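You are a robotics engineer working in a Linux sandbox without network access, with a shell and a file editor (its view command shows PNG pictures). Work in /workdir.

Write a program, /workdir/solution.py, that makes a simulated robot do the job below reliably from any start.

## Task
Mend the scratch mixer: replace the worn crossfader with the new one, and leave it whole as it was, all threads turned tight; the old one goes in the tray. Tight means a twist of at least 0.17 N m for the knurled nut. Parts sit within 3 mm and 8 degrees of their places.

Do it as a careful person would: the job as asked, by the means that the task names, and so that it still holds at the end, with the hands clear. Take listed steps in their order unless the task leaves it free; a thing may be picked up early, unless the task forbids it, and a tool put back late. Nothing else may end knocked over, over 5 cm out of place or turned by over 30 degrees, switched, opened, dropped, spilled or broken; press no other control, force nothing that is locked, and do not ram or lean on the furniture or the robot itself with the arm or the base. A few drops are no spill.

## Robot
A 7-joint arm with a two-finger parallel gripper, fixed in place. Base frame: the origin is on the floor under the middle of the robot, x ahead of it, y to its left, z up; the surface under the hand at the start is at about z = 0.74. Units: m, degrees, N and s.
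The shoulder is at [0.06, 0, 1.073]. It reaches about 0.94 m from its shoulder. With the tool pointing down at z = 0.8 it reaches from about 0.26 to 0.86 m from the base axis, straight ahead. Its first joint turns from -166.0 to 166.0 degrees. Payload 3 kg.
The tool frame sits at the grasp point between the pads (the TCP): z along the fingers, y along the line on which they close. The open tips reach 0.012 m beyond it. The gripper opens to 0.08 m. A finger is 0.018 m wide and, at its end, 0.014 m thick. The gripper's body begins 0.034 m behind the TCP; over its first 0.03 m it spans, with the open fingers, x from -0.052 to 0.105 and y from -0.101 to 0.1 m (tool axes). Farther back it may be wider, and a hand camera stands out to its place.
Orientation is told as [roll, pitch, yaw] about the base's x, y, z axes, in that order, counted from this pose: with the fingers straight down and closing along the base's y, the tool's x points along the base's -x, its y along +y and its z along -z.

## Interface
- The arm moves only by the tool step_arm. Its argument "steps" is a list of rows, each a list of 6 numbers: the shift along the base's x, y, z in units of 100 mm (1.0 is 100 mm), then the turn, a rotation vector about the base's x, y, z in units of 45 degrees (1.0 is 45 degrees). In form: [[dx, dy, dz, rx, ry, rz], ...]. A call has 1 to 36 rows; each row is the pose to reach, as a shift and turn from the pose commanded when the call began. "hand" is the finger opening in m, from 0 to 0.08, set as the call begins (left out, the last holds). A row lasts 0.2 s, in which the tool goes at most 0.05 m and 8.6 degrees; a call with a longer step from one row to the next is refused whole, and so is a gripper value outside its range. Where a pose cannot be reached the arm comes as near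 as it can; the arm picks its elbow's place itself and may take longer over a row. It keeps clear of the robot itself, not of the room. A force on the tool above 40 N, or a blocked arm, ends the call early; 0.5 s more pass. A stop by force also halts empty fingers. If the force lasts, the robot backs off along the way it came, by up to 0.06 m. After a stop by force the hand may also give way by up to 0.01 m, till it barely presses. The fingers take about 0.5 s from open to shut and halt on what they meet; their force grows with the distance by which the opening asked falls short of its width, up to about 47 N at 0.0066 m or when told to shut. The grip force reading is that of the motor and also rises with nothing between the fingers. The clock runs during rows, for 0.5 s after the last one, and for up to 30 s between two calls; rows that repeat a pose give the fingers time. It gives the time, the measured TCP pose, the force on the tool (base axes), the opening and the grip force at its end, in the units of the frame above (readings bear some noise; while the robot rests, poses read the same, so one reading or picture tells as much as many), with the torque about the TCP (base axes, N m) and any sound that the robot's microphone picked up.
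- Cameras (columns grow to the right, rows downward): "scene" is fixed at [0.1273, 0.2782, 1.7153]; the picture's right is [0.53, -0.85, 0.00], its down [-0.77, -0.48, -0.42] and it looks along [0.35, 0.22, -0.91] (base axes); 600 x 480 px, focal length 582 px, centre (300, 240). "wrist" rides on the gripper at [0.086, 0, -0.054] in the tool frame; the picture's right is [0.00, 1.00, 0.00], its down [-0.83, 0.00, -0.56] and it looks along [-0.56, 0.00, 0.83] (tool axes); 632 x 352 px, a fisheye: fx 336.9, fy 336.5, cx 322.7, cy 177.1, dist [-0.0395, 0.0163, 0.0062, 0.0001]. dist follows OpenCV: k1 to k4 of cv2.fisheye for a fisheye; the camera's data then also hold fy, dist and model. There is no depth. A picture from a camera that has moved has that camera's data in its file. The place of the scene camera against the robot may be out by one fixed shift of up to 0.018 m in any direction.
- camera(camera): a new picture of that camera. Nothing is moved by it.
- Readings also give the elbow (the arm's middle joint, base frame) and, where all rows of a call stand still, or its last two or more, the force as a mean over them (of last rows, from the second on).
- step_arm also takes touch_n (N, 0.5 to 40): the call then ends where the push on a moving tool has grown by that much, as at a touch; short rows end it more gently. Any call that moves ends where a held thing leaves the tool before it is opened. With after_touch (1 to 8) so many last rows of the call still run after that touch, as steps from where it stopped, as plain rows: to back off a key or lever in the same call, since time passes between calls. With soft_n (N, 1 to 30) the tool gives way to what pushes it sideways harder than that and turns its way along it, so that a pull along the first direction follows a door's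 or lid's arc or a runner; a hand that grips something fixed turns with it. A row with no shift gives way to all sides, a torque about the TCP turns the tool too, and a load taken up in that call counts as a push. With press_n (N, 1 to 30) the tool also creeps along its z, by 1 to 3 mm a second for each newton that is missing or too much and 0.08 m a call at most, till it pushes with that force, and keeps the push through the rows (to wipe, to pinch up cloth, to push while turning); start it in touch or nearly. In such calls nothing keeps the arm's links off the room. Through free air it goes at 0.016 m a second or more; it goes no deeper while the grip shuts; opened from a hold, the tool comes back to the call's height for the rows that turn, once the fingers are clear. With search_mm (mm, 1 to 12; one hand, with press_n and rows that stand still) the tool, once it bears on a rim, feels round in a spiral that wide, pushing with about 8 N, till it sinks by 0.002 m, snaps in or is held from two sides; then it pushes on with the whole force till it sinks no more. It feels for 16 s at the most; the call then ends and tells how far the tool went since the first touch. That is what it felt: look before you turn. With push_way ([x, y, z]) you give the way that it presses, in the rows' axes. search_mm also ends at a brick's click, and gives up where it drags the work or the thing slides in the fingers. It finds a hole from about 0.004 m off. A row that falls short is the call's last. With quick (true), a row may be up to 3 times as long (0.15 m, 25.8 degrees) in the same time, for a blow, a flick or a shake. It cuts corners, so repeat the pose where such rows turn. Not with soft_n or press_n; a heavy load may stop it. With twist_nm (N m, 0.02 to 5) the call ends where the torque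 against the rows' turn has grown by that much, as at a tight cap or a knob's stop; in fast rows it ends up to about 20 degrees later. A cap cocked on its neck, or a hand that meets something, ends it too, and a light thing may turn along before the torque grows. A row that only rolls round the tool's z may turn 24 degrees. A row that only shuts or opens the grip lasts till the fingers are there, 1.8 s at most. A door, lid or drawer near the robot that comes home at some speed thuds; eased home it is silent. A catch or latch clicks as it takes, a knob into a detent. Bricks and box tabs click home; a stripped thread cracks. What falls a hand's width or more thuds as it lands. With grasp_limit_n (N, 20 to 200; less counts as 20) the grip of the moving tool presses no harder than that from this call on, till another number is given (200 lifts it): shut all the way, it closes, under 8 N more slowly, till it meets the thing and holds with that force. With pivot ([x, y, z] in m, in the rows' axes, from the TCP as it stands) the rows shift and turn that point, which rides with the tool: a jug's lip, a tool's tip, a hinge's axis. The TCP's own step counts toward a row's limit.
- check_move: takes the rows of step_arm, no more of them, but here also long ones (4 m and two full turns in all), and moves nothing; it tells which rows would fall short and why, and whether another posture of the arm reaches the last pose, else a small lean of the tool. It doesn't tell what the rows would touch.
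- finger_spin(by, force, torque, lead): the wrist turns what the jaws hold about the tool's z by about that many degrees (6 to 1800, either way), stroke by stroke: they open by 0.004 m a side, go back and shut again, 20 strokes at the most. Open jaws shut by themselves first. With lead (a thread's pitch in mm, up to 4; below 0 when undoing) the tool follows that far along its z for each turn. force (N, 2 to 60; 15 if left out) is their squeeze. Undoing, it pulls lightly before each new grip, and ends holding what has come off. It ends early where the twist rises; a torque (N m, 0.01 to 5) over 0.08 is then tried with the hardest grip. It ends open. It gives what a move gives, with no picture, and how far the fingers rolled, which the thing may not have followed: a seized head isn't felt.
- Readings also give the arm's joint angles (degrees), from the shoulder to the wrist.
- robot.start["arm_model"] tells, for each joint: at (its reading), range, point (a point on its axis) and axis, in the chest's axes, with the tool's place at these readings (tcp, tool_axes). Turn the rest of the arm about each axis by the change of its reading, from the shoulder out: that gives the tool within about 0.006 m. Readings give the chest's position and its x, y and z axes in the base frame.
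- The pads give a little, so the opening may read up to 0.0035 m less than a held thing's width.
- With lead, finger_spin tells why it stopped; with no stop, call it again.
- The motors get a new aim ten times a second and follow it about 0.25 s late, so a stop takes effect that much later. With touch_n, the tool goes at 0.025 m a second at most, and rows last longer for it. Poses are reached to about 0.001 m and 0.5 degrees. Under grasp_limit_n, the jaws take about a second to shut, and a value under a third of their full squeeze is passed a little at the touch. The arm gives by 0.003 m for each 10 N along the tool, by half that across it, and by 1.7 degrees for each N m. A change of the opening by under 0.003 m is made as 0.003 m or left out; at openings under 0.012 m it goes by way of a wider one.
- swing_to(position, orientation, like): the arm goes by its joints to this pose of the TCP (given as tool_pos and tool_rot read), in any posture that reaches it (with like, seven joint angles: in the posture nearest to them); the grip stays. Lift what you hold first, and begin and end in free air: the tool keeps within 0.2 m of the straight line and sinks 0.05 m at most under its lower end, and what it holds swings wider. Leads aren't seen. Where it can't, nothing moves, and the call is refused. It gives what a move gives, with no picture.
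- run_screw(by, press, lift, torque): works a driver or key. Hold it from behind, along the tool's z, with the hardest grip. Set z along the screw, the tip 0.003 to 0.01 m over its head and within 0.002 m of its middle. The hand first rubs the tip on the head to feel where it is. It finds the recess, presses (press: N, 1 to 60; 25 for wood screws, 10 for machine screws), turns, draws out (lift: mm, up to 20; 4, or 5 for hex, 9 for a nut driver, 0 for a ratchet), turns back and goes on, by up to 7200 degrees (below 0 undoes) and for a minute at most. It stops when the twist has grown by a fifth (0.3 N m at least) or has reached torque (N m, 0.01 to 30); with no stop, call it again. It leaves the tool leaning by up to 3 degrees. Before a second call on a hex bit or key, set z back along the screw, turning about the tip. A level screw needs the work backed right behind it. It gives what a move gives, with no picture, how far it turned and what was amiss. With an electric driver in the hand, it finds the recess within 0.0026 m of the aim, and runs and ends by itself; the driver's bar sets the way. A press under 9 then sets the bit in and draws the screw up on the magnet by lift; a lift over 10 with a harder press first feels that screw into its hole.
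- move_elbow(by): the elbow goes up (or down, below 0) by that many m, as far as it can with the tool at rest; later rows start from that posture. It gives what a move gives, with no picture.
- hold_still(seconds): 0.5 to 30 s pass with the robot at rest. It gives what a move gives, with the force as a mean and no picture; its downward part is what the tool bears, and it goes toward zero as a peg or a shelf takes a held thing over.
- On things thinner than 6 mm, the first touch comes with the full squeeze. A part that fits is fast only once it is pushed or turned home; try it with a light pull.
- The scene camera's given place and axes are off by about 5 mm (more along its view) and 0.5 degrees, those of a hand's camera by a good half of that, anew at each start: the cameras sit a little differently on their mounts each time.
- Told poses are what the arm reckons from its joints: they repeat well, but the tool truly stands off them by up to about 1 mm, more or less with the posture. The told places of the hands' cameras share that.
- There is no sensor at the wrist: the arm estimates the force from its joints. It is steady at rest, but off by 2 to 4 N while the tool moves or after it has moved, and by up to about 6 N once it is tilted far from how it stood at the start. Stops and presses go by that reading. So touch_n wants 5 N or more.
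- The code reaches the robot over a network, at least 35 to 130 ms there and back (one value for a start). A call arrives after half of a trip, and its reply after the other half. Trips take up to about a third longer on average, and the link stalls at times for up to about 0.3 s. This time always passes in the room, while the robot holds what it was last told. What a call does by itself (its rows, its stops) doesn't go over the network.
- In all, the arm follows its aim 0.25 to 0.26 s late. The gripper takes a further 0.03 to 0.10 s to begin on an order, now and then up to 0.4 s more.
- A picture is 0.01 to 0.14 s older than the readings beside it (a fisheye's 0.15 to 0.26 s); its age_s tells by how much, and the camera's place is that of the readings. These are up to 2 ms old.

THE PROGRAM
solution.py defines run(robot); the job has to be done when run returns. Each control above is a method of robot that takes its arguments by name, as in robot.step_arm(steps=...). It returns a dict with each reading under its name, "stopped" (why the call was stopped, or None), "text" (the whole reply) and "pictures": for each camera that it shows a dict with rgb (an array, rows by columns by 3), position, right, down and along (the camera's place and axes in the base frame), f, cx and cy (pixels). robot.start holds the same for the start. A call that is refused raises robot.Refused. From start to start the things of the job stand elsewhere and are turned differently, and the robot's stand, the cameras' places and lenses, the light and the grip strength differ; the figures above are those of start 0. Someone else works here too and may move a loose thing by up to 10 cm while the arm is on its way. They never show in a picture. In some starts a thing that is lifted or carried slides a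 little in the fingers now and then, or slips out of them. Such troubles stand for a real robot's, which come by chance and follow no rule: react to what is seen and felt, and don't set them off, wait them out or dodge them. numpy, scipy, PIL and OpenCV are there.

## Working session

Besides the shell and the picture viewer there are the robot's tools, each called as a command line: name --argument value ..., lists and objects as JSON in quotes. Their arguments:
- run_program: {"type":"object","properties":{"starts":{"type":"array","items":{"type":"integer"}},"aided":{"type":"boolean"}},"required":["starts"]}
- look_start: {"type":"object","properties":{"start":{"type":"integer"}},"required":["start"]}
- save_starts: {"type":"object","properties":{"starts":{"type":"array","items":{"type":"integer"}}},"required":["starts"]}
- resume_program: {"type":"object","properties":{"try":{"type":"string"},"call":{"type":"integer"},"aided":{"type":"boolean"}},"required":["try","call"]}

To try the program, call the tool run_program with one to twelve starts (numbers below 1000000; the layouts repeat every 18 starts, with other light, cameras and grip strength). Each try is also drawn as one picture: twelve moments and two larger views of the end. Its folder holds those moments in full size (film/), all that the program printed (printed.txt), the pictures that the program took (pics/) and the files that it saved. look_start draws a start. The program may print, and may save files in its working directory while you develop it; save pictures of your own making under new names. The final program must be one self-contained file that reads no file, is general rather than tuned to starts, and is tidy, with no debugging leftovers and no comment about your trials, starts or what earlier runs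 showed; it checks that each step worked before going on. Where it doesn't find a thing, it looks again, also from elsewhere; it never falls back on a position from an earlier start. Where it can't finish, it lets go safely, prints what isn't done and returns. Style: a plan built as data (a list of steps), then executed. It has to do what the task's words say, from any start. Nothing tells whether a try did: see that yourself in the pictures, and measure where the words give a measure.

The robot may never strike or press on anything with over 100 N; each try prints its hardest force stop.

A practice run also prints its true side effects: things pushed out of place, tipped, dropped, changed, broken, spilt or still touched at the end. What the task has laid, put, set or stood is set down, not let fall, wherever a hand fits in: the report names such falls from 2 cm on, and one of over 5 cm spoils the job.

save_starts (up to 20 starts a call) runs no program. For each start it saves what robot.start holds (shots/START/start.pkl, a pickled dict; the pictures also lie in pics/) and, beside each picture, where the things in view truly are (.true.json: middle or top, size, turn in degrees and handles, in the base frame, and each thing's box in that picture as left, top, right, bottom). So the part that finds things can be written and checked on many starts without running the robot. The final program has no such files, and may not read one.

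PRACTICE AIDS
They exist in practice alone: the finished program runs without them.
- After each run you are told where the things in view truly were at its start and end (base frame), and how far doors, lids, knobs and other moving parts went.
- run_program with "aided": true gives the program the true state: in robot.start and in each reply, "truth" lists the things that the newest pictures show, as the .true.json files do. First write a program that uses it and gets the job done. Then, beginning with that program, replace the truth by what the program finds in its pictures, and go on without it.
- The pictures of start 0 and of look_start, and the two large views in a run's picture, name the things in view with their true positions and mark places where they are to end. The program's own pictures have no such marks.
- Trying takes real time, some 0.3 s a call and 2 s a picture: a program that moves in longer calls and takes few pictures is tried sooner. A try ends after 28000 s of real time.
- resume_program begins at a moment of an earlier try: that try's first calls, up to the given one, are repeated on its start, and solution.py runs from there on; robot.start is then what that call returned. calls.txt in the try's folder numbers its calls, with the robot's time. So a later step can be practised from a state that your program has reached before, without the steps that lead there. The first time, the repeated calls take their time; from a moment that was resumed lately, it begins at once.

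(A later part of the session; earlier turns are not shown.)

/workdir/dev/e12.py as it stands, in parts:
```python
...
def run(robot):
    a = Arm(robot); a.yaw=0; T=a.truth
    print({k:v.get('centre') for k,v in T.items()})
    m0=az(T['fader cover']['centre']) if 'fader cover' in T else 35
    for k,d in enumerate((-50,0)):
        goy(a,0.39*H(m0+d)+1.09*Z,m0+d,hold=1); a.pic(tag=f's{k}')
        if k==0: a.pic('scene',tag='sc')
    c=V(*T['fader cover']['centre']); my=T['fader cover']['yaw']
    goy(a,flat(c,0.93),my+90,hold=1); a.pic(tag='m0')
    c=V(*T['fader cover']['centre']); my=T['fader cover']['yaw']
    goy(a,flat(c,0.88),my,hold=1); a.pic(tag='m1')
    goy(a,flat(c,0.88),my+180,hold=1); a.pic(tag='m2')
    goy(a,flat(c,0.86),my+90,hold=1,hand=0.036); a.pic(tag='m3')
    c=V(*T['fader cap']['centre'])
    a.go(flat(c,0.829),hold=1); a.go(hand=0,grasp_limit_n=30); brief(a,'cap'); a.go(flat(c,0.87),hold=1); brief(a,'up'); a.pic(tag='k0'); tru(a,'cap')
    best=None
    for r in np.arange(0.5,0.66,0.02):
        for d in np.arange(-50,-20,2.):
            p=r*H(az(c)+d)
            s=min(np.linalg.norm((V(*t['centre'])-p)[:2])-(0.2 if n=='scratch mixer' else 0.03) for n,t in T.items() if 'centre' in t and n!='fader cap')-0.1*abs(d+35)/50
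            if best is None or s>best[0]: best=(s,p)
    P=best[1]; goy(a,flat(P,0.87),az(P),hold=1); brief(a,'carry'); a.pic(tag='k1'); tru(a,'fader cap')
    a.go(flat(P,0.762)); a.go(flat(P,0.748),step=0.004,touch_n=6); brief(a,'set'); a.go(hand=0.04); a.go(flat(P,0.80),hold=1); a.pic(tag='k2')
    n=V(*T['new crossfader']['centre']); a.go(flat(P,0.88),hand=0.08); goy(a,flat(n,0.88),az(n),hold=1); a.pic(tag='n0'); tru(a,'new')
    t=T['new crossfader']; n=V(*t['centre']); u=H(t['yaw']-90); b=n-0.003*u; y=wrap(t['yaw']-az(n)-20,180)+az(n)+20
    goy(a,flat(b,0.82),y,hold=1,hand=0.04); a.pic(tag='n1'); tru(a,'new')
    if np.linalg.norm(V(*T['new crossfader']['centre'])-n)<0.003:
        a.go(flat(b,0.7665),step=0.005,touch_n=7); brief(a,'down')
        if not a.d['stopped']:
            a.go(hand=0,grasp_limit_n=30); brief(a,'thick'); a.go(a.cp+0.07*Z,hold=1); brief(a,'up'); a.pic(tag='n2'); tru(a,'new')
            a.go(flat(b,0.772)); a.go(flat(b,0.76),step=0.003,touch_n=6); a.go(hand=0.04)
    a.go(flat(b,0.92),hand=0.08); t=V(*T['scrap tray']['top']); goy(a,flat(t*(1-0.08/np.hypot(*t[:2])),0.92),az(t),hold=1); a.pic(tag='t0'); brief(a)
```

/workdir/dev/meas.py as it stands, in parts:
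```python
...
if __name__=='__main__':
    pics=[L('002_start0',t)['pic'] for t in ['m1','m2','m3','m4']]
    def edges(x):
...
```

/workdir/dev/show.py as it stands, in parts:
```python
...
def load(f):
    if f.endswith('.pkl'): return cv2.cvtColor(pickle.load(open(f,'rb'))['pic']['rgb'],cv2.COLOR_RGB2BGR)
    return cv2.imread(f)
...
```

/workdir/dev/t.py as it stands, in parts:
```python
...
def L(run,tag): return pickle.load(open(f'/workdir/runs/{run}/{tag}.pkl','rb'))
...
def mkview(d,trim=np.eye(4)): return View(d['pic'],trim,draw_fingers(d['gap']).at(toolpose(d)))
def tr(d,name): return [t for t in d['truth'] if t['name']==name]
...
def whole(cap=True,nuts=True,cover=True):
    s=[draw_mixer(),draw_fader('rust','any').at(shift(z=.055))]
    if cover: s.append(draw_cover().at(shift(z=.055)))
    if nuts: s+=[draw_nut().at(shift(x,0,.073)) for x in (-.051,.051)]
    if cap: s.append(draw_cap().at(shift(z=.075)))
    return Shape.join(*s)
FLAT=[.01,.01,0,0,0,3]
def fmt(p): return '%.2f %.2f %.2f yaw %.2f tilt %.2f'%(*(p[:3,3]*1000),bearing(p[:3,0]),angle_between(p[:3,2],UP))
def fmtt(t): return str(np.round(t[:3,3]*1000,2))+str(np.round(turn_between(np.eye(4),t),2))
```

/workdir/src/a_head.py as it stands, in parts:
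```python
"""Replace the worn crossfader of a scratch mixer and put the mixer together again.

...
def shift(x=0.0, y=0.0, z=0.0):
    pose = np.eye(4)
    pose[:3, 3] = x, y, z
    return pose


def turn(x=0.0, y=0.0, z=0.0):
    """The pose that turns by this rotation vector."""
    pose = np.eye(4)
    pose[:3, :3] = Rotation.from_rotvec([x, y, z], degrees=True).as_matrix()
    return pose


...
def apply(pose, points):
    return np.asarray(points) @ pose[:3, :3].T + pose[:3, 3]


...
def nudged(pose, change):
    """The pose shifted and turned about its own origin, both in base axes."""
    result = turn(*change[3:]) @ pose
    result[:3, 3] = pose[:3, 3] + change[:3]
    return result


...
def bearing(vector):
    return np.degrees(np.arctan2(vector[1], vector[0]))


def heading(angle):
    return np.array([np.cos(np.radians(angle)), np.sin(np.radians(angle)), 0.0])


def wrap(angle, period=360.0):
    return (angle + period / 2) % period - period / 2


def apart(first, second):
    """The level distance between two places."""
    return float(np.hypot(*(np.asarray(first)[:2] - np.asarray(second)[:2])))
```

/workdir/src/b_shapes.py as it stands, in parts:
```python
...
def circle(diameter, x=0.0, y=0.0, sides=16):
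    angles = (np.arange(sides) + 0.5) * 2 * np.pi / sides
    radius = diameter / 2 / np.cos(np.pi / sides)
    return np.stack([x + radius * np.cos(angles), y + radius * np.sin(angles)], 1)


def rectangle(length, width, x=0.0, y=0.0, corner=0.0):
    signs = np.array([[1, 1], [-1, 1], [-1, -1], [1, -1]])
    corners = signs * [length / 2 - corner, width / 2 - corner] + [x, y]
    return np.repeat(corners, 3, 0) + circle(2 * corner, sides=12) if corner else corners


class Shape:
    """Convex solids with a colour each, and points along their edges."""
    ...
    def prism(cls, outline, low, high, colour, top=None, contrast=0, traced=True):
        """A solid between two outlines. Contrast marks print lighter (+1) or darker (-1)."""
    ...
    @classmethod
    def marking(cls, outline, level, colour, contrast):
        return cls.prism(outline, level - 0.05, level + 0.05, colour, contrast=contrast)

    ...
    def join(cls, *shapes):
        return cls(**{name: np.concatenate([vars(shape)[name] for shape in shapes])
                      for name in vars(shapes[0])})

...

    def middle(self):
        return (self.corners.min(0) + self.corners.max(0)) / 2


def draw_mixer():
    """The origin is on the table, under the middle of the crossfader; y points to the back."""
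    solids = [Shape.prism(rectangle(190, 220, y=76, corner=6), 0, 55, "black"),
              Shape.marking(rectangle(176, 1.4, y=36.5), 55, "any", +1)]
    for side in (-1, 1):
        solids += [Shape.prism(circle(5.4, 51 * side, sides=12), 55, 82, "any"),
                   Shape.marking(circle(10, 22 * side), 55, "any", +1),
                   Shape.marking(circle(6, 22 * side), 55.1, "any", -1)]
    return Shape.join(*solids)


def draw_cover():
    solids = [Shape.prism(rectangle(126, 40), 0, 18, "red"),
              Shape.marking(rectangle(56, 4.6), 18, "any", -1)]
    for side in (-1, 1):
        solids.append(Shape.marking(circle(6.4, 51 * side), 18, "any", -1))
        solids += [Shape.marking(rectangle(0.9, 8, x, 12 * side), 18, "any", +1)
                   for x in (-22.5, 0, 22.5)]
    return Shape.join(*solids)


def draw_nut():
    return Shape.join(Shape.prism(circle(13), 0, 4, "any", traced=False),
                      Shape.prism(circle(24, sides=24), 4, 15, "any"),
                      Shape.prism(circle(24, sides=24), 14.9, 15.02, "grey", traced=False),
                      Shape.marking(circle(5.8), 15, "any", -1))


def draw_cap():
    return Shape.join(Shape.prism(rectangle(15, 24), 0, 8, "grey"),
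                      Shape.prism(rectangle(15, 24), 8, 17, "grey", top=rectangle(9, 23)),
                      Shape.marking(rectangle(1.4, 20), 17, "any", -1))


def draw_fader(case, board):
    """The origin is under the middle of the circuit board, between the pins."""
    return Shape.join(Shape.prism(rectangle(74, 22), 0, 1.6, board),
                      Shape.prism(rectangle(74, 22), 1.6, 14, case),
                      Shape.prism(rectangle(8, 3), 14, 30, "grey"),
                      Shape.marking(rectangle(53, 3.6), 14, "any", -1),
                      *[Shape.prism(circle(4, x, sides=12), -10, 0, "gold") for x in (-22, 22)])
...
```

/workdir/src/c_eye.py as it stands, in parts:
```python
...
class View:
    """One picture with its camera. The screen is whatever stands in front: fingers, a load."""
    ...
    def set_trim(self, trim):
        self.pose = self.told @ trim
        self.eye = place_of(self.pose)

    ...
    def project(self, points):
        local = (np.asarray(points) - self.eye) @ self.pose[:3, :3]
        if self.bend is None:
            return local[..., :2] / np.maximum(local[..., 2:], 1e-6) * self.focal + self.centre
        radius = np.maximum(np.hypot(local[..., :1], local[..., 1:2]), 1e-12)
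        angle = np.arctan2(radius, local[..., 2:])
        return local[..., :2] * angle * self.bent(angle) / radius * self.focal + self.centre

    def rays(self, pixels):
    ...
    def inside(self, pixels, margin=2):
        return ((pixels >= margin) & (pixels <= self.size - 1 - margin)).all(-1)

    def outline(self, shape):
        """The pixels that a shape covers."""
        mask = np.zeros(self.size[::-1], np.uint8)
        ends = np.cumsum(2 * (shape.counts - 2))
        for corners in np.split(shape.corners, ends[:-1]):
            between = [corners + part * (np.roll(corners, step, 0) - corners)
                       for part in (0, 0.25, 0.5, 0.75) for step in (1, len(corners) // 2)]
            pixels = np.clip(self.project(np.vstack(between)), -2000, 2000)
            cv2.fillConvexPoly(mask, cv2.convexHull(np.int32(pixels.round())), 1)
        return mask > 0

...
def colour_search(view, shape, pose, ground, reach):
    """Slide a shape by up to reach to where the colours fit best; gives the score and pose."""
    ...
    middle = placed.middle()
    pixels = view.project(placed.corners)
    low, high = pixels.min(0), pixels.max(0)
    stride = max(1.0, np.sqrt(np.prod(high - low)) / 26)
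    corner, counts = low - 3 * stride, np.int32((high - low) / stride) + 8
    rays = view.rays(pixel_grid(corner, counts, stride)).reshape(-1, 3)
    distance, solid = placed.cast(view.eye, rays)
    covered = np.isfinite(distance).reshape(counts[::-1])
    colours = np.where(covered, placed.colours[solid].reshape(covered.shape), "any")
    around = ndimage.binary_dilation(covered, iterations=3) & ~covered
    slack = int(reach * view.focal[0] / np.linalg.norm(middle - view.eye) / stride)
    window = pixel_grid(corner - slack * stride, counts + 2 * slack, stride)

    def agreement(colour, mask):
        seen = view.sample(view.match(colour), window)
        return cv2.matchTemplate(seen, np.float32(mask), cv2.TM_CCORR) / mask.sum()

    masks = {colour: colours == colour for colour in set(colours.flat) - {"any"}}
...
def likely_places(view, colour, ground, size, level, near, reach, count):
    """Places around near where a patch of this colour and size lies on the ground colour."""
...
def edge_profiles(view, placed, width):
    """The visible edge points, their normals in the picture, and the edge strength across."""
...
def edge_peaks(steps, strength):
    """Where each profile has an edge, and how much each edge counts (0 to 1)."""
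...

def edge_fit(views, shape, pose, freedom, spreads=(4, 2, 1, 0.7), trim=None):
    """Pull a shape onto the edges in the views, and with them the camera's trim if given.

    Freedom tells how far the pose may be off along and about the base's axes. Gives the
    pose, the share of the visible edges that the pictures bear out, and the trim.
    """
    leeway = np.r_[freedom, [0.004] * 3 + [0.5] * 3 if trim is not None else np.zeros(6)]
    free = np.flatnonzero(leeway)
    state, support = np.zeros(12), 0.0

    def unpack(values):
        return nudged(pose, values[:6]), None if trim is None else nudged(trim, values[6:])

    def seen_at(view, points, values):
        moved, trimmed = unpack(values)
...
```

View /tmp/a.png

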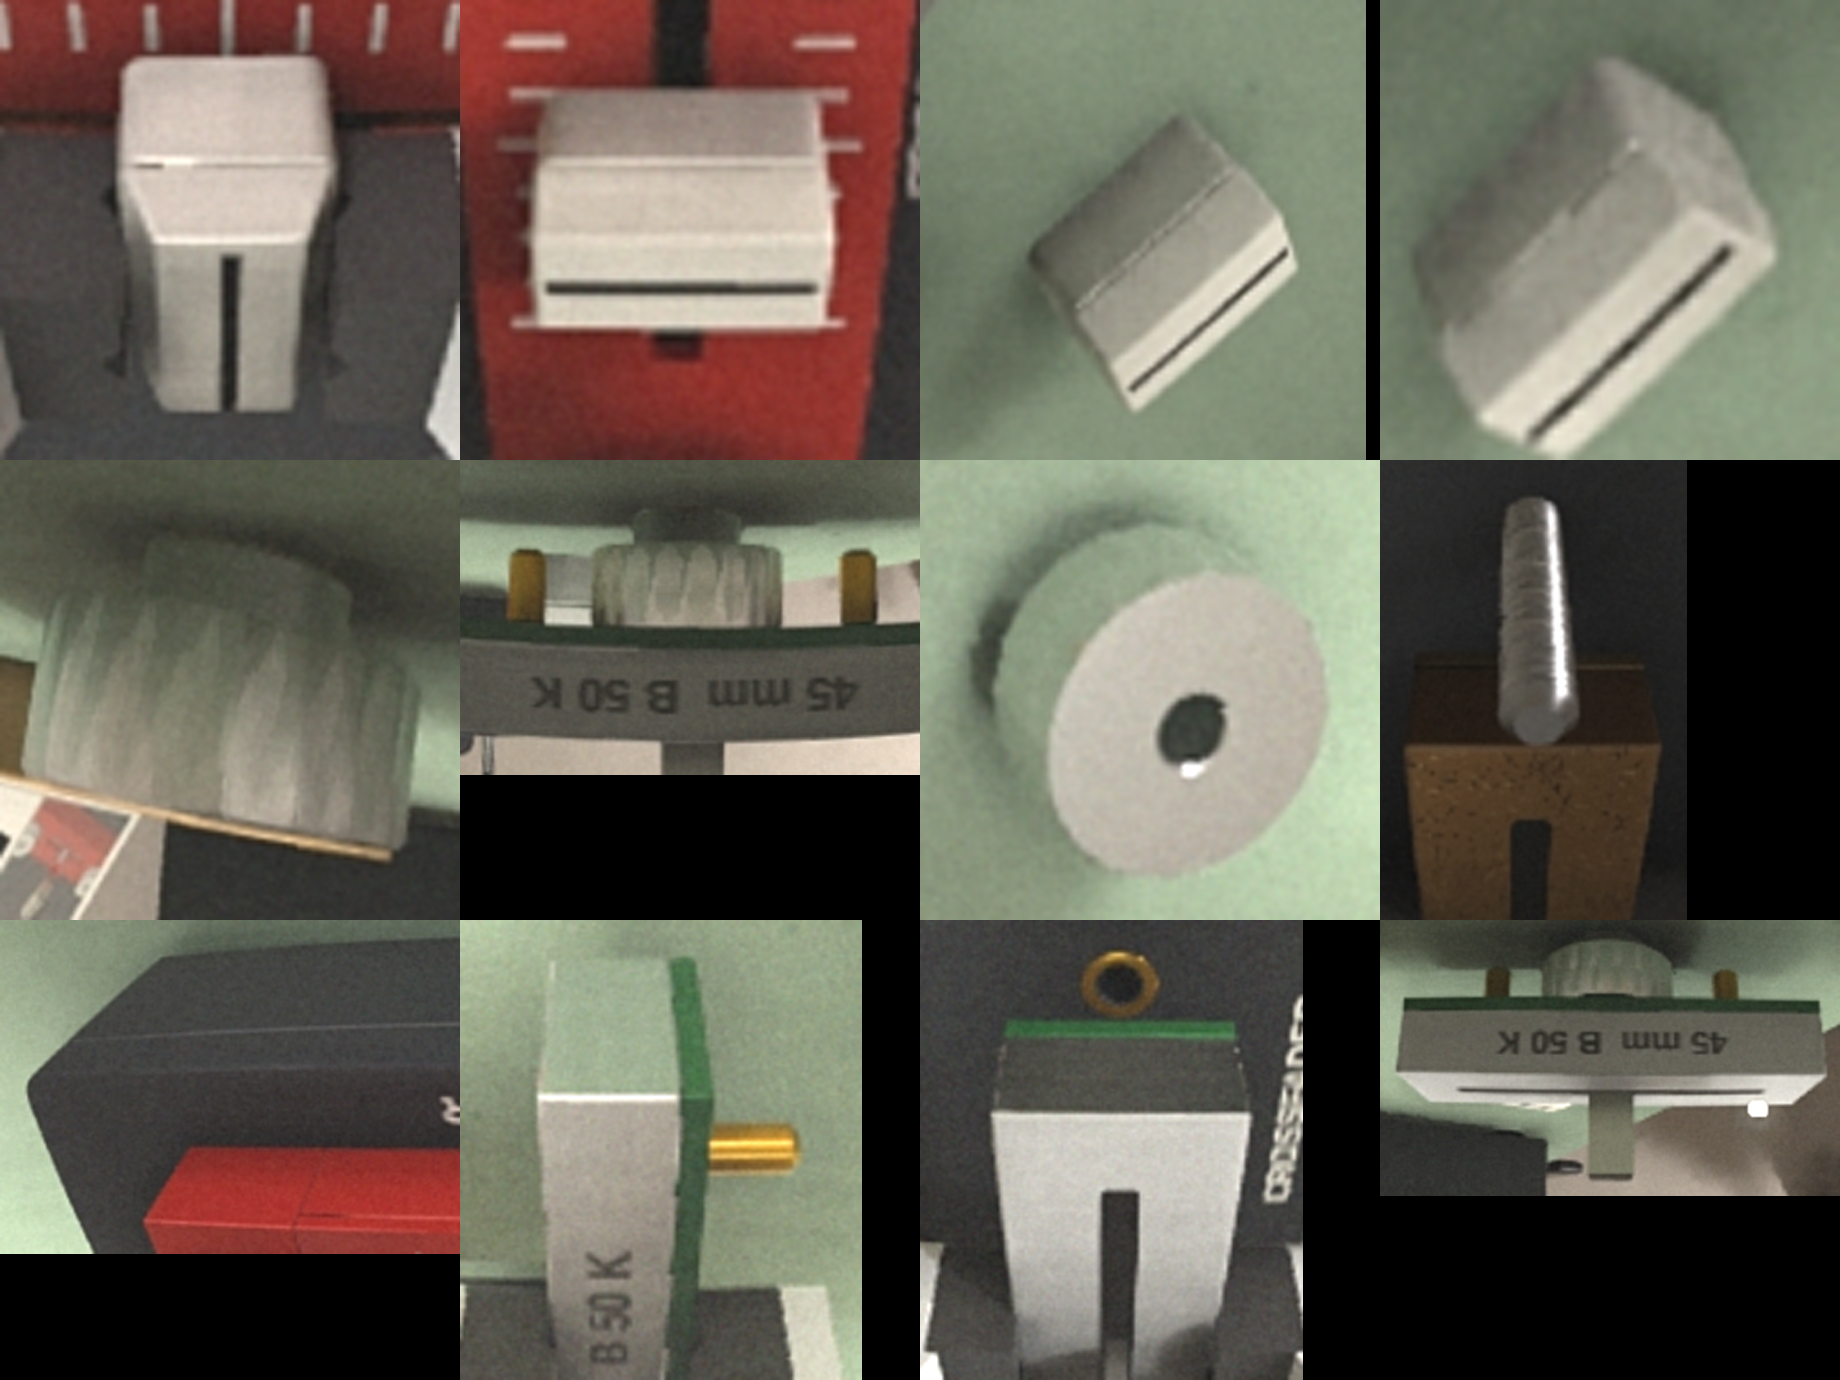

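```bash
cd /workdir; cat > /tmp/t3.py <<'EOF'
exec(open('/workdir/dev/t.py').read())
P0=dict(ly=36.0,lw=1.2,ll=176.5,mz=1.0,mc=5.,my=76.,mw=190.,md=220.,sd=5.4,sh=81.5,so=10.,si=6.,sl=56.5,sw=4.6,ch=6.4,tx=22.5,tl=8.,ty=12.,tw=.9,nz=4.6,nh=5.8,nd=24.,cz=11.,ctx=9.,cty=23.,cl=21.3,cw=1.2,cfz=75.,cx=15.,cy=24.,
 fb=2.,fh=14.,fl=74.,fw=22.,bl=74.,bw=22.,fsl=53.,fsw=3.6,lx=8.,lyy=3.1,lh=30.,pd=4.,pl=9.5)
S=Shape
def mixer(p):
    s=[S.prism(rectangle(p['mw'],p['md'],y=p['my'],corner=p['mc']),p['mz'],55,'black'),S.marking(rectangle(p['ll'],p['lw'],y=p['ly']),55,'any',1)]
    for k in (-1,1): s+=[S.prism(circle(p['sd'],51*k,sides=12),55,p['sh'],'any'),S.marking(circle(p['so'],22*k),55,'any',1),S.marking(circle(p['si'],22*k),55.1,'any',-1)]
    return S.join(*s)
def cover(p):
    s=[S.prism(rectangle(126,40),0,18,'red'),S.marking(rectangle(p['sl'],p['sw']),18,'any',-1)]
    for k in (-1,1): s+=[S.marking(circle(p['ch'],51*k),18,'any',-1)]+[S.marking(rectangle(p['tw'],p['tl'],x,p['ty']*k),18,'any',1) for x in (-p['tx'],0,p['tx'])]
    return S.join(*s)
def nut(p): return S.join(S.prism(circle(p['nd'],sides=24),p['nz'],15,'any'),S.marking(circle(p['nh']),15,'any',-1))
def cap(p): return S.join(S.prism(rectangle(p['cx'],p['cy']),0,p['cz'],'grey'),S.prism(rectangle(p['cx'],p['cy']),p['cz'],17,'grey',top=rectangle(p['ctx'],p['cty'])),S.marking(rectangle(p['cw'],p['cl']),17,'any',-1))
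def fader(p): return S.join(S.prism(rectangle(p['bl'],p['bw']),0,p['fb'],'board'),S.prism(rectangle(p['fl'],p['fw']),p['fb'],p['fh'],'grey'),S.prism(rectangle(p['lx'],p['lyy']),p['fh'],p['lh'],'grey'),S.marking(rectangle(p['fsl'],p['fsw']),p['fh'],'any',-1),*[S.prism(circle(p['pd'],x,sides=12),-p['pl'],0,'gold') for x in (-22,22)])
def asm(level):
    def f(p):
        s=[mixer(p)]
        if level>0: s.append(fader(p).at(shift(z=.055)))
        if level>1: s.append(cover(p).at(shift(z=.055)))
        if level>2: s+=[nut(p).at(shift(x,0,.073)) for x in (-.051,.051)]+[cap(p).at(shift(z=p['cfz']/1000))]
        return S.join(*s)
    return f
_ceil=np.ceil
cals=pickle.load(open('/workdir/dev/cals.pkl','rb'))
def lying(t): # truth -> pose
    u=heading(t['yaw']-90); c=np.array(t['centre'])-0.010*u; c[2]=.751
    return shift(*c)@turn(z=t['yaw'])@turn(x=90)
groups=[] # (start, builder, datas, pose, calibrate)
for s in cals:
    groups.append([s,asm(3),[L(f'013_start{s}',t) for t in ('m0','m1','m2','m3')],cals[s][0],True])
    d=L(f'013_start{s}','n1'); groups.append([s,fader,[L(f'013_start{s}','n0'),d],lying(tr(d,'new crossfader')[0]),False])
    d=L(f'013_start{s}','k2'); t=tr(d,'fader cap')[0]; groups.append([s,cap,[d],shift(*t['centre'][:2],.74)@turn(z=t['yaw']),False])
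def at(d,name): t=tr(d,name)[0]; return shift(*t['centre'][:2],.74)@turn(z=t['yaw'])
D=[L('002_start0',t) for t in ('m1','m2','m3','m4')]; groups.append([0,asm(3),D,at(D[1],'fader cover'),True]); trims={s:cals[s][1] for s in cals}; trims[0]=np.eye(4)
D=[L('006_start0',t) for t in ('cov0','cov1')]; groups.append([0,asm(2),D,at(D[0],'fader cover'),False])
D=[L('006_start0',t) for t in ('w0','w1')]; groups.append([0,asm(1),D,at(D[0],'worn crossfader'),False])
D=[L('008_start0',t) for t in ('so0','so1')]; groups.append([0,asm(0),D,shift(.3663,.418,.74)@turn(z=-100),False])
D=[L('009_start0',t) for t in ('f1','f2')]; groups.append([0,asm(1),D,shift(.3663,.418,.74)@turn(z=-100),False])
D=[L('006_start0','cov4')]; groups.append([0,cover,D,at(D[0],'fader cover'),False])
D=[L('008_start0',t) for t in ('n2','n3')]; groups.append([0,fader,D,lying(tr(D[0],'new crossfader')[0]),False])
D=[L('008_start0',t) for t in ('n8','n9','n10')]; groups.append([0,fader,D,shift(z=.015)@at(D[1],'new crossfader'),False])
for g in groups: g[2]=[mkview(d) for d in g[2]]
p=dict(P0); keys=list(p)
for it in range(6):
    A=np.eye(len(keys))*.5; b=np.array([.5*(P0[k]-p[k]) for k in keys]); cache={}; sups=[]
    for g in groups:
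        s,f,Vs,pose,cal=g
        if f not in cache:
            base=f(p); Dp=[]
            for k in keys:
                for e in (1e-4,-1e-4):
                    q=f({**p,k:p[k]+e})
                    if len(q.points)==len(base.points): break
                Dp.append((q.points-base.points)/e if len(q.points)==len(base.points) else base.points*0)
            cache[f]=base,np.array(Dp)
        base,Dp=cache[f]
        for v in Vs: v.set_trim(trims[s])
        pose,sup,trim=edge_fit(Vs,base,pose,FLAT,(8,5,3,2,1,.7) if it==0 else (2,1,.7),trims[s] if cal else None); g[3]=pose; sups.append(round(sup,2))
        if cal: trims[s]=trim
        for v in Vs:
            v.set_trim(trims[s]); pl=base.at(pose); ch,n,st,sg=edge_profiles(v,pl,6); pk,w=edge_peaks(st,sg); u0=v.project(pl.points[ch])
            J=np.array([((v.project(apply(pose,base.points[ch]+Dp[i][ch]*.01))-u0)*n).sum(1)*100 for i in range(len(keys))]).T
            sp=[2.5,2,1.5,1.2,1,1][it]; pull=w*np.exp(-.5*(pk/sp)**2); pull/=pull.sum(1,keepdims=True)+.15
            A+=J.T*pull.sum(1)@J; b+=J.T@(pull*pk).sum(1)
    d=np.linalg.solve(A,b)
    for k,x in zip(keys,d): p[k]+=x
    print(np.mean(sups).round(3))
print({k:round(float(v),2) for k,v in p.items()}); print(sups)
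for s in trims: print(s,fmtt(trims[s]))
for g in groups: 
    if g[4] or g[0]==0: print(g[0],fmt(g[3]))
pickle.dump(trims,open('/workdir/dev/trims.pkl','wb'))
EOF
python3 /tmp/t3.py
```

```text
0.713
0.739
0.748
0.754
0.755
0.756
{'ly': 36.04, 'lw': 1.32, 'll': 175.86, 'mz': 4.31, 'mc': 4.73, 'my': 76.07, 'mw': 189.31, 'md': 219.66, 'sd': 4.57, 'sh': 82.38, 'so': 10.26, 'si': 6.19, 'sl': 55.97, 'sw': 4.89, 'ch': 6.05, 'tx': 22.42, 'tl': 8.06, 'ty': 12.51, 'tw': 1.22, 'nz': 5.31, 'nh': 5.54, 'nd': 24.27, 'cz': 9.94, 'ctx': 10.06, 'cty': 23.96, 'cl': 21.63, 'cw': 1.23, 'cfz': 75.23, 'cx': 15.04, 'cy': 23.56, 'fb': 2.48, 'fh': 13.9, 'fl': 73.51, 'fw': 21.99, 'bl': 73.54, 'bw': 21.45, 'fsl': 56.0, 'fsw': 3.7, 'lx': 8.04, 'lyy': 2.92, 'lh': 29.82, 'pd': 3.17, 'pl': 9.49}
[0.77, 0.68, 0.75, 0.87, 0.78, 0.79, 0.75, 0.73, 0.71, 0.81, 0.78, 0.76, 0.78, 0.77, 0.78, 0.8, 0.71, 0.74, 0.86, 0.65, 0.76, 0.84, 0.76, 0.76, 0.79, 0.77, 0.73, 0.79, 0.58, 0.89, 0.66, 0.58]
1 [ 4.92  0.15 -4.29][-0.36 -1.19  2.37]
2 [-0.39  0.73  2.85][-0.22  0.13  0.14]
3 [-1.15  0.21  1.35][ 0.02 -0.03 -0.75]
4 [-1.6   0.78 -3.23][0.09 0.14 0.01]
5 [-4.02  0.22 -1.87][ 0.16  0.77 -1.12]
6 [ 0.34 -0.72 -0.81][-0.69 -0.33  0.03]
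7 [ 0.19  0.33 -2.05][-0.08  0.11  0.24]
10 [1.17 0.4  2.88][-0.03 -0.41  0.72]
0 [-0.61  2.76  1.18][ 0.43 -0.28 -0.65]
1 576.14 466.62 740.00 yaw -88.32 tilt 0.00
2 612.19 449.78 740.00 yaw -96.45 tilt 0.00
3 603.85 469.28 740.00 yaw -87.41 tilt 0.00
4 458.12 280.35 740.00 yaw -86.72 tilt 0.00
5 505.74 285.84 740.00 yaw -86.76 tilt 0.00
6 438.03 426.96 740.00 yaw -87.32 tilt 0.00
7 580.88 376.35 740.00 yaw -84.88 tilt 0.00
10 674.90 -66.92 740.00 yaw -134.15 tilt 0.00
0 369.13 420.90 740.00 yaw -100.40 tilt 0.00
0 367.44 418.79 740.00 yaw -99.97 tilt 0.00
0 367.20 418.69 740.00 yaw -100.01 tilt 0.00
0 367.15 418.56 740.00 yaw -99.77 tilt 0.00
0 367.05 418.73 740.00 yaw -99.83 tilt 0.00
0 559.60 121.78 740.00 yaw -90.13 tilt 0.00
0 701.25 113.32 751.00 yaw -169.92 tilt 90.00
0 359.44 132.13 755.00 yaw -158.94 tilt 0.00
```

```bash
cd /workdir; python3 - <<'EOF'
import re
s=open('src/b_shapes.py').read()
i=s.index('def draw_mixer'); 
s=s[:i]+'''def draw_mixer():
    """The origin is on the table, under the middle of the crossfader; y points to the back."""
    solids = [Shape.prism(rectangle(189.6, 219.8, y=76, corner=5), 4, 55, "black"),
              Shape.marking(rectangle(176, 1.3, y=36), 55, +1)]
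    for side in (-1, 1):
        solids += [Shape.prism(circle(4.8, 51 * side, sides=12), 55, 82.4, "any"),
                   Shape.prism(rectangle(14, 8, 40 * side, 106), 55, 67, "any", traced=False),
                   Shape.prism(circle(14, 64 * side, 159, 8), 55, 71, "any", traced=False),
                   Shape.marking(circle(10.2, 22 * side), 55, +1),
                   Shape.marking(circle(6.1, 22 * side), 55.1, -1)]
    return Shape.join(*solids)


def draw_cover():
    solids = [Shape.prism(rectangle(126, 40), 0, 18, "red"),
              Shape.marking(rectangle(56, 4.9), 18, -1)]
    for side in (-1, 1):
        solids.append(Shape.marking(circle(6, 51 * side), 18, -1))
        solids += [Shape.marking(rectangle(1.1, 8, x, 12.5 * side), 18, +1)
                   for x in (-22.5, 0, 22.5)]
    return Shape.join(*solids)


def draw_nut():
    return Shape.join(Shape.prism(circle(14), 0, 5, "steel"),
                      Shape.prism(circle(24.1, sides=24), 5, 15, "steel"),
                      Shape.marking(circle(5.5), 15, -1))


def draw_cap():
    skirt = rectangle(15, 23.8, corner=1)
    return Shape.join(Shape.prism(skirt, 0, 10, "grey"),
                      Shape.prism(skirt, 10, 17, "grey", top=rectangle(10, 23.8, corner=1)),
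                      Shape.marking(rectangle(1.2, 21.6), 17, -1))


def draw_fader(case, board):
    """The origin is under the middle of the circuit board, between the pins."""
    return Shape.join(Shape.prism(rectangle(73.8, 21.8), 0, 2.4, board),
                      Shape.prism(rectangle(73.8, 22), 2.4, 14, case),
                      Shape.prism(rectangle(8, 3), 14, 30, "steel"),
                      Shape.marking(rectangle(56, 3.8), 14, -1),
                      *[Shape.prism(circle(3.6, x, sides=12), -9.8, 0, "gold") for x in (-22, 22)])


def draw_tray():
    return Shape.prism(rectangle(124, 94, corner=8), 0, 25, "yellow",
                       top=rectangle(130, 100, corner=8))


def draw_fingers(gap):
    """Both fingers in the tool frame, drawn a little large."""
    tip = rectangle(20, 18, y=500 * gap + 8.5)
    root = rectangle(30, 30, y=500 * gap + 33)
    finger = Shape.join(Shape.prism(tip, -16, 12, "any", traced=False),
                        Shape.prism(root, -40, -6, "any", top=tip, traced=False))
    return Shape.join(finger, finger.at(turn(z=180)))

'''
s=s.replace('''    def marking(cls, outline, level, colour, contrast):
        return cls.prism(outline, level - 0.05, level + 0.05, colour, contrast=contrast)''','''    def marking(cls, outline, level, contrast):
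        return cls.prism(outline, level - 0.05, level + 0.05, "any", contrast=contrast)''')
s=s.replace('''    def middle(self):
        return (self.corners.min(0) + self.corners.max(0)) / 2
''','''    def solids(self):
        """The corners of each solid: those of its lower outline, then those of its upper."""
        return np.split(self.corners, np.cumsum(2 * (self.counts - 2))[:-1])

    def middle(self):
        return (self.corners.min(0) + self.corners.max(0)) / 2

    def foot(self):
        return self.corners[:, 2].min()
''')
open('src/b_shapes.py','w').write(s)
s=open('src/c_eye.py').read()
s=s.replace('''        ends = np.cumsum(2 * (shape.counts - 2))
        for corners in np.split(shape.corners, ends[:-1]):
''','''        for corners in shape.solids():
''')
s=s.replace('''    colours = np.where(covered, placed.colours[solid].reshape(covered.shape), "any")
''','''    # Steel looks grey only where it faces up; its sides mirror what is around.
    tops = np.array([corners[:, 2].max() for corners in placed.solids()])[solid]
    on_top = view.eye[2] + np.minimum(distance, 9) * rays[:, 2] > tops - 0.002
    colours = placed.colours[solid]
    colours = np.where(colours == "steel", np.where(on_top, "grey", "any"), colours)
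    colours = np.where(covered, colours.reshape(covered.shape), "any")
''')
s=s.replace("spreads=(4, 2, 1, 0.7), trim=None):","spreads=(4, 2, 1, 0.7), axes=np.eye(3), trim=None):")
s=s.replace("along and about the base's axes. Gives the","along and about the axes. Gives the")
s=s.replace("[0.004] * 3 + [0.5] * 3","[0.003] * 3 + [0.25] * 3")
s=s.replace('''        return nudged(pose, values[:6]), None if trim is None else nudged(trim, values[6:])''','''        moved = nudged(pose, np.r_[axes @ values[:3], axes @ values[3:6]])
        return moved, None if trim is None else nudged(trim, values[6:])''')
s+='''
FLAT = (0.01, 0.01, 0, 0, 0, 5)


def recognise(view, shape, guesses, ground, reach):
    """The best pose within reach of the guesses, with a score from 0 to 1."""
    guesses = [pose for pose in guesses
               if view.inside(view.project(apply(pose, shape.middle())), -20)]
    rough = sorted((colour_search(view, shape, pose, ground, reach) for pose in guesses),
                   key=lambda found: -found[0])
    best = (0.0, None)
    for score, pose in rough[:4]:
        if score > max(0.15, 0.7 * rough[0][0]):
            pose = colour_search(view, shape, pose, ground, reach / 4)[1]
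            pose, support, _ = edge_fit([view], shape, pose, FLAT)
            score = support * colour_search(view, shape, pose, ground, 0)[0] ** 0.5
            best = max(best, (score, pose), key=lambda found: found[0])
    return best


def resting_poses(shape, rests, place, level):
    """Poses of a shape over a place; a rest is a tilt and the turns in which it looks unlike."""
    poses = []
    for tilt, yaws in rests:
        for yaw in yaws:
            placed = shape.at(turn(z=yaw) @ tilt)
            x, y = np.asarray(place)[:2] - placed.middle()[:2]
            poses.append(shift(x, y, level - placed.foot()) @ turn(z=yaw) @ tilt)
    return poses

'''
open('src/c_eye.py','w').write(s)
s=open('dev/t.py').read().replace("FLAT=[.01,.01,0,0,0,3]\n","")
s+='''
def lying(t):
    u=heading(t['yaw']-90); c=np.array(t['centre'])-0.010*u; c[2]=.751
    return shift(*c)@turn(z=t['yaw'])@turn(x=90)
def truth(s):
    T = {}
    for c in ['scene', 'wrist']:
        for t in json.load(open(f'/workdir/shots/{s}/pics/000_{c}.true.json'))['things']: T[t['name']] = t
    return T
def start(s): return pickle.load(open(f'/workdir/shots/{s}/start.pkl', 'rb'))
def err(p,q,per=360): return 'none' if p is None else '%.1f/%.1f'%(apart(p[:3,3],q[:3,3])*1000,wrap(bearing(p[:3,0])-bearing(q[:3,0]),per))
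'''
open('dev/t.py','w').write(s)
EOF
cat > /tmp/t4.py <<'EOF'
exec(open('/workdir/dev/t.py').read())
M=whole(); F=draw_fader('steel','board'); T_=draw_tray()
def hunt(v,shape,rests,colour,size,level,near,reach,count,ground='table'):
    places=likely_places(v,colour,ground,size,level,near,reach,count)
    return max([recognise(v,shape,resting_poses(shape,rests,p,.74),ground,size/3) for p in places]+[(0,None)],key=lambda f:f[0]),len(places)
for s in range(18):
    st=start(s); T=truth(s); line=f'{s}'
    t=T['fader cover']; P=shift(*t['centre'][:2],.74)@turn(z=t['yaw'])
    tool=shift(*st['tool_pos'])@turn(z=st['tool_rot'][2])@turn(y=180)
    for cam in ('scene','wrist'):
        v=View(st['pictures'][cam],screen=draw_fingers(.08).at(tool) if cam=='wrist' else None); t0=time.time()
        (sc,p),n=hunt(v,M.at(shift(z=-.004)),[(np.eye(4),range(0,360,15))],'black',.2,.79,(0.3,0),.8,3)
        line+=f' | {cam} mixer {sc:.2f} {err(p,P)} {time.time()-t0:.1f}s'
    print(line)
EOF
python3 /tmp/t4.py
```

```text
0 | scene mixer 0.85 14.4/0.1 0.9s | wrist mixer 0.71 6.2/-0.1 0.9s
1 | scene mixer 0.74 7.8/-0.3 0.9s | wrist mixer 0.67 4.9/-0.7 0.7s
2 | scene mixer 0.77 21.8/-0.0 0.9s | wrist mixer 0.38 17.0/10.0 0.8s
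3 | scene mixer 0.81 12.6/-0.2 0.9s | wrist mixer 0.53 9.4/0.2 0.8s
4 | scene mixer 0.78 21.6/0.2 0.9s | wrist mixer 0.71 1.8/0.2 0.8s
5 | scene mixer 0.72 16.4/0.2 0.8s | wrist mixer 0.64 4.3/0.8 0.7s
6 | scene mixer 0.76 5.9/-0.3 0.9s | wrist mixer 0.72 0.7/-0.3 0.8s
7 | scene mixer 0.87 14.1/0.4 1.0s | wrist mixer 0.70 2.4/0.1 0.7s
8 | scene mixer 0.84 11.9/0.3 1.0s | wrist mixer 0.59 5.9/0.7 0.7s
9 | scene mixer 0.88 13.6/0.1 0.9s | wrist mixer 0.67 3.4/-0.2 0.8s
10 | scene mixer 0.83 16.9/0.1 0.9s | wrist mixer 0.56 3.6/0.1 0.8s
11 | scene mixer 0.83 7.3/-0.7 0.9s | wrist mixer 0.66 8.0/-0.6 0.8s
12 | scene mixer 0.83 18.9/-0.5 0.9s | wrist mixer 0.58 2.9/-0.4 0.9s
13 | scene mixer 0.77 13.9/-0.0 0.9s | wrist mixer 0.21 607.1/83.4 0.6s
14 | scene mixer 0.75 13.1/-0.1 0.8s | wrist mixer 0.73 6.8/-0.0 0.9s
15 | scene mixer 0.81 11.5/-0.0 0.9s | wrist mixer 0.49 17.0/0.5 0.8s
16 | scene mixer 0.76 13.1/-0.4 0.9s | wrist mixer 0.60 4.4/-0.1 0.8s
17 | scene mixer 0.85 13.2/0.7 0.9s | wrist mixer 0.64 7.5/0.2 0.9s
```

```bash
cd /workdir; python3 - <<'EOF'
s=open('src/b_shapes.py').read()
s=s.replace('''4, 55, "black"),
''','''4, 55, "black"),
              Shape.prism(rectangle(170, 200, y=76), 0, 4, "any", traced=False),
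''')
open('src/b_shapes.py','w').write(s)
s=open('src/c_eye.py').read()
s+='''
def hunt(view, shape, rests, colour, ground, level, near, reach, count=4):
    """Look for a thing that rests in any way within reach of near; gives (score, pose) pairs."""
    extent = np.sort(np.ptp(shape.corners, axis=0))
    size = (extent[2] + extent[1]) / 2
    places = likely_places(view, colour, ground, size, level + extent[0] / 2, near, reach, count)
    found = [recognise(view, shape, resting_poses(shape, rests, place, level), ground, size / 2)
             for place in places]
    return [(score, pose) for score, pose in found if pose is not None]

'''
open('src/c_eye.py','w').write(s)
EOF
cat > /tmp/t5.py <<'EOF'
exec(open('/workdir/dev/t.py').read())
M=whole(); F=draw_fader('steel','board'); TR=draw_tray(); C=draw_cap(); N=draw_nut(); trims={}
def rep(found,P,per):
    found=sorted(found,key=lambda f:-f[0]); return ' '.join('%.2f:%s'%(sc,err(p,P,per)) for sc,p in found[:2])
for s in (1,2,3,4,5,6,7,10):
    run=f'013_start{s}'; D=[L(run,t) for t in ('s1','m0','m1','m2','m3')]; Vs=[mkview(d) for d in D]
    t=tr(D[1],'fader cover')[0]; P=shift(*t['centre'][:2],.74)@turn(z=t['yaw'])
    p,sup,trim=edge_fit(Vs,M,P,FLAT,(8,6,4,3,2,1,.7,.7),trim=np.eye(4)); trims[s]=trim
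    print(s,t['centre'],t['yaw'],'|',fmt(p),round(sup,2),fmtt(trim))
    Pf=lying(tr(L(run,'n1'),'new crossfader')[0]); line='   fader'
    for tag in ('s0','s1','m0','n0','n1'):
        v=mkview(L(run,tag),trim); t0=time.time()
        line+=f" |{tag} {rep(hunt(v,F,[(turn(x=90),range(0,360,20))],'grey','table',.74,P[:3,3],.5,8),Pf,360)} {time.time()-t0:.1f}s"
    print(line)
    t=tr(L(run,'t0'),'scrap tray')[0]; Pt=shift(*t['top'][:2],.74)@turn(z=t['yaw']); line='   tray'
    for tag in ('s1','m0','t0'):
        v=mkview(L(run,tag),trim); line+=f" |{tag} {rep(hunt(v,TR,[(np.eye(4),range(0,180,15))],'yellow','table',.74,P[:3,3],.5,2),Pt,180)}"
    t=tr(L(run,'k2'),'fader cap')[0]; Pc=shift(*t['centre'][:2],.74)@turn(z=t['yaw']); line+='   cap'
    for tag in ('k2','n0'):
        v=mkview(L(run,tag),trim); line+=f" |{tag} {rep(hunt(v,C,[(np.eye(4),range(0,180,20))],'grey','table',.74,Pc[:3,3],.15,4),Pc,180)}"
    print(line)
D=[L('002_start0',t) for t in ('m1','m2','m3','m4')]; t=tr(D[1],'fader cover')[0]
p,sup,trims[0]=edge_fit([mkview(d) for d in D],M,shift(*t['centre'][:2],.74)@turn(z=t['yaw']),FLAT,(8,6,4,3,2,1,.7,.7),trim=np.eye(4))
pickle.dump(trims,open('/workdir/dev/trims.pkl','wb'))
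for run,tag in (('006_start0','nutT'),('006_start0','nutT2'),('006_start0','cov4'),('008_start0','n9'),('008_start0','n11')):
    d=L(run,tag); v=mkview(d,trims[0]); print(tag,[t['centre'] for t in tr(d,'knurled nut')],[(round(sc,2),fmt(p)[:13]) for sc,p in hunt(v,N,[(np.eye(4),[0])],'grey','table',.74,d['p'],.15,6)])
EOF
python3 /tmp/t5.py
```

```text
1 [0.576, 0.466, 0.804] -85.0 | 576.11 466.67 740.00 yaw -85.13 tilt 0.00 0.75 [ 0.02  0.15 -4.43][-0.29  0.61 -0.27]
   fader |s0 0.66:2.9/0.5 0.30:232.6/-65.8 0.8s |s1 0.38:2.3/-2.7 0.24:485.6/-36.6 0.8s |m0 0.64:0.5/0.3 0.21:142.3/-151.4 0.8s |n0 0.71:0.7/0.5 0.22:352.7/30.4 0.8s |n1 0.74:1.5/0.8 0.27:374.7/-68.6 0.8s
   tray |s1 0.56:2.2/0.3 0.07:497.2/6.5 |m0 0.62:1.4/-0.0 0.13:494.1/53.8 |t0 0.47:1.3/0.2 0.08:256.0/78.1   cap |k2 0.77:0.9/-0.6 0.33:151.9/73.6 |n0 
2 [0.612, 0.451, 0.804] -96.0 | 612.20 449.78 740.00 yaw -96.07 tilt 0.00 0.84 [-0.98  0.74  2.86][-0.2   0.36 -0.17]
   fader |s0 0.79:2.9/0.8 0.27:405.0/100.1 0.8s |s1 0.72:1.2/1.0 0.30:470.4/78.2 0.8s |m0 0.37:372.7/5.8 0.22:438.5/57.6 0.9s |n0 0.76:1.1/0.5 0.27:391.9/83.2 0.8s |n1 0.78:0.6/0.8 0.38:384.6/34.5 0.8s
   tray |s1 0.59:2.2/0.4 0.01:481.1/6.7 |m0 0.60:1.4/0.2 0.05:514.7/38.8 |t0 0.52:0.2/0.1 0.05:253.2/-36.4   cap |k2 0.81:1.0/0.3 0.81:1.0/0.3 |n0 0.58:12.0/-1.1
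3 [0.604, 0.47, 0.804] -88.0 | 603.86 469.29 740.00 yaw -87.81 tilt 0.00 0.72 [-0.6   0.22  1.34][ 0.04 -0.24 -0.42]
   fader |s0 0.49:8.1/0.5 0.27:390.0/-9.4 0.8s |s1 0.53:1.3/0.7 0.23:435.4/-98.7 0.8s |m0 0.23:140.9/-96.9 0.22:380.0/-114.2 0.9s |n0 0.74:1.3/0.5 0.27:402.0/-3.5 0.8s |n1 0.73:0.9/0.1 0.27:617.7/3.7 0.8s
   tray |s1 0.50:3.3/1.0 0.09:496.1/45.6 |m0 0.50:2.0/0.3 0.08:511.3/39.3 |t0 0.42:1.7/0.6 0.06:252.0/-30.6   cap |k2 0.72:0.6/0.3 0.72:0.6/0.3 |n0 0.64:2.7/-0.8 0.03:150.3/-64.0
4 [0.458, 0.281, 0.804] -87.0 | 458.14 280.34 740.00 yaw -86.75 tilt 0.00 0.78 [-1.55  0.61 -3.23][0.04 0.12 0.03]
   fader |s0 0.63:1.1/-0.0 0.37:322.7/-151.9 0.8s |s1 0.70:0.7/0.3 0.31:248.1/-150.5 0.8s |m0 0.68:1.2/0.5 0.22:276.2/142.9 0.8s |n0 0.65:1.0/0.3 0.29:280.3/-150.3 0.8s |n1 0.75:0.8/0.2 0.21:412.3/-149.1 0.7s
   tray |s1 0.64:2.7/0.5 0.19:384.9/38.7 |m0 0.53:1.6/-0.3 0.04:411.0/-28.9 |t0 0.58:1.7/-0.2 0.09:64.3/89.8   cap |k2 0.77:0.9/0.5 0.77:0.9/0.5 |n0 0.30:148.4/86.5 0.29:12.0/-10.7
5 [0.507, 0.286, 0.804] -89.0 | 505.72 285.86 740.00 yaw -88.66 tilt 0.00 0.77 [-1.15  0.23 -1.98][ 0.21 -0.29  0.43]
   fader |s0 0.70:1.2/-0.1 0.25:332.4/-179.7 0.8s |s1 0.69:1.6/0.2 0.27:114.9/71.6 0.8s |m0 0.77:0.8/0.4 0.27:94.7/72.8 0.9s |n0 0.69:0.8/0.1 0.26:446.2/157.7 0.8s |n1 0.35:457.9/162.4 0.28:1.8/-7.2 0.7s
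   tray |s1 0.59:0.4/-0.7 0.33:456.6/-76.2 |m0 0.60:0.7/-0.4 0.09:460.6/2.4 |t0 0.48:1.3/-0.4 0.09:243.7/-55.5   cap |k2 0.77:0.4/0.1 0.35:127.9/68.3 |n0 0.69:0.7/-0.2 0.34:120.5/71.6
6 [0.438, 0.427, 0.804] -87.0 | 438.02 426.97 740.00 yaw -87.11 tilt 0.00 0.76 [ 0.02 -0.02 -0.83][-0.4  -0.2  -0.14]
   fader |s0 0.63:4.1/-0.1 0.34:272.3/-126.3 0.9s |s1 0.70:0.2/-0.4 0.28:378.9/-143.7 0.8s |m0 0.27:378.5/-143.4 0.24:192.7/141.7 0.9s |n0 0.67:1.3/-0.3 0.28:220.6/-127.2 0.9s |n1 0.78:0.8/-0.6 0.32:589.9/-39.6 0.8s
   tray |s1 0.49:1.7/-0.5 0.27:381.2/64.0 |m0 0.58:2.0/-0.4 0.19:419.2/81.4 |t0 0.52:2.7/0.0 0.17:52.5/-10.8   cap |k2 0.74:0.5/-0.4 0.43:148.2/-18.4 |n0 0.31:143.0/24.9 0.30:130.2/-43.0
7 [0.581, 0.376, 0.804] -85.0 | 580.88 376.35 740.00 yaw -84.41 tilt 0.00 0.83 [-0.52  0.56 -2.03][ 0.03  0.37 -0.16]
   fader |s0 0.71:2.1/1.1 0.36:361.4/-9.6 1.0s |s1 0.67:1.1/0.3 0.28:478.8/-36.8 0.9s |m0 0.68:0.8/0.3 0.24:648.9/74.1 0.9s |n0 0.81:0.9/0.1 0.33:420.2/-5.5 0.9s |n1 0.79:0.7/0.0 0.24:588.0/173.9 0.8s
   tray |s1 0.60:0.9/0.1 0.08:452.1/24.7 |m0 0.68:1.0/0.5 0.06:453.3/70.3 |t0 0.60:1.7/0.8 0.15:257.5/-72.3   cap |k2 0.74:1.0/-0.0 0.25:145.5/80.8 |n0 0.30:156.7/57.9
10 [0.674, -0.068, 0.804] -134.0 | 674.93 -66.92 740.00 yaw -133.76 tilt 0.00 0.81 [0.67 0.19 2.9 ][-0.1  -0.22  0.37]
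   fader |s0 0.67:4.1/-0.7 0.28:274.3/74.9 0.9s |s1 0.51:4.4/-1.8 0.27:447.4/41.1 0.9s |m0 0.69:1.2/-0.5 0.33:219.4/-21.4 1.0s |n0 0.69:1.0/-1.0 0.22:309.2/51.9 0.9s |n1 0.79:0.7/-0.7 0.26:145.6/66.4 0.8s
   tray |s1 0.51:2.4/-2.0 0.17:442.7/36.7 |m0 0.50:0.6/-0.3 0.10:456.8/51.6 |t0 0.48:1.3/-0.2 0.17:258.8/-49.2   cap |k2 0.77:0.6/0.0 0.44:136.3/21.7 |n0 0.40:134.6/11.1 0.21:157.8/58.6
nutT [[0.377, 0.469, 0.82], [0.36, 0.13, 0.748]] [(0.74, '360.84 130.00'), (0.3, '356.27 195.37'), (0.16, '273.33 129.55'), (0.21, '273.52 214.99'), (0.16, '273.41 181.22'), (0.21, '273.51 214.99')]
nutT2 [[0.429, 0.098, 0.748], [0.36, 0.13, 0.748]] [(0.78, '360.22 131.17'), (0.46, '358.07 197.14'), (0.79, '429.53 98.69 '), (0.36, '545.55 1.06 7'), (0.03, '473.59 81.44 '), (0.02, '433.42 148.08')]
cov4 [[0.429, 0.098, 0.748], [0.36, 0.13, 0.748]] [(0.7, '427.53 99.48 '), (0.09, '516.12 175.17'), (0.09, '516.37 158.04'), (0.07, '512.87 191.79'), (0.08, '498.83 151.02'), (0.09, '508.89 151.57')]
n9 [[0.429, 0.098, 0.748], [0.36, 0.131, 0.748]] [(0.84, '430.29 99.20 '), (0.34, '358.59 196.53'), (0.21, '329.81 123.75'), (0.21, '387.01 144.04'), (0.23, '278.74 217.07'), (0.12, '350.40 149.01')]
n11 [[0.429, 0.098, 0.748], [0.36, 0.132, 0.748]] [(0.3, '356.90 194.98'), (0.61, '430.03 98.78 '), (0.11, '370.18 148.46'), (0.15, '383.16 131.54'), (0.15, '273.45 148.29'), (0.22, '273.06 257.59')]
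```

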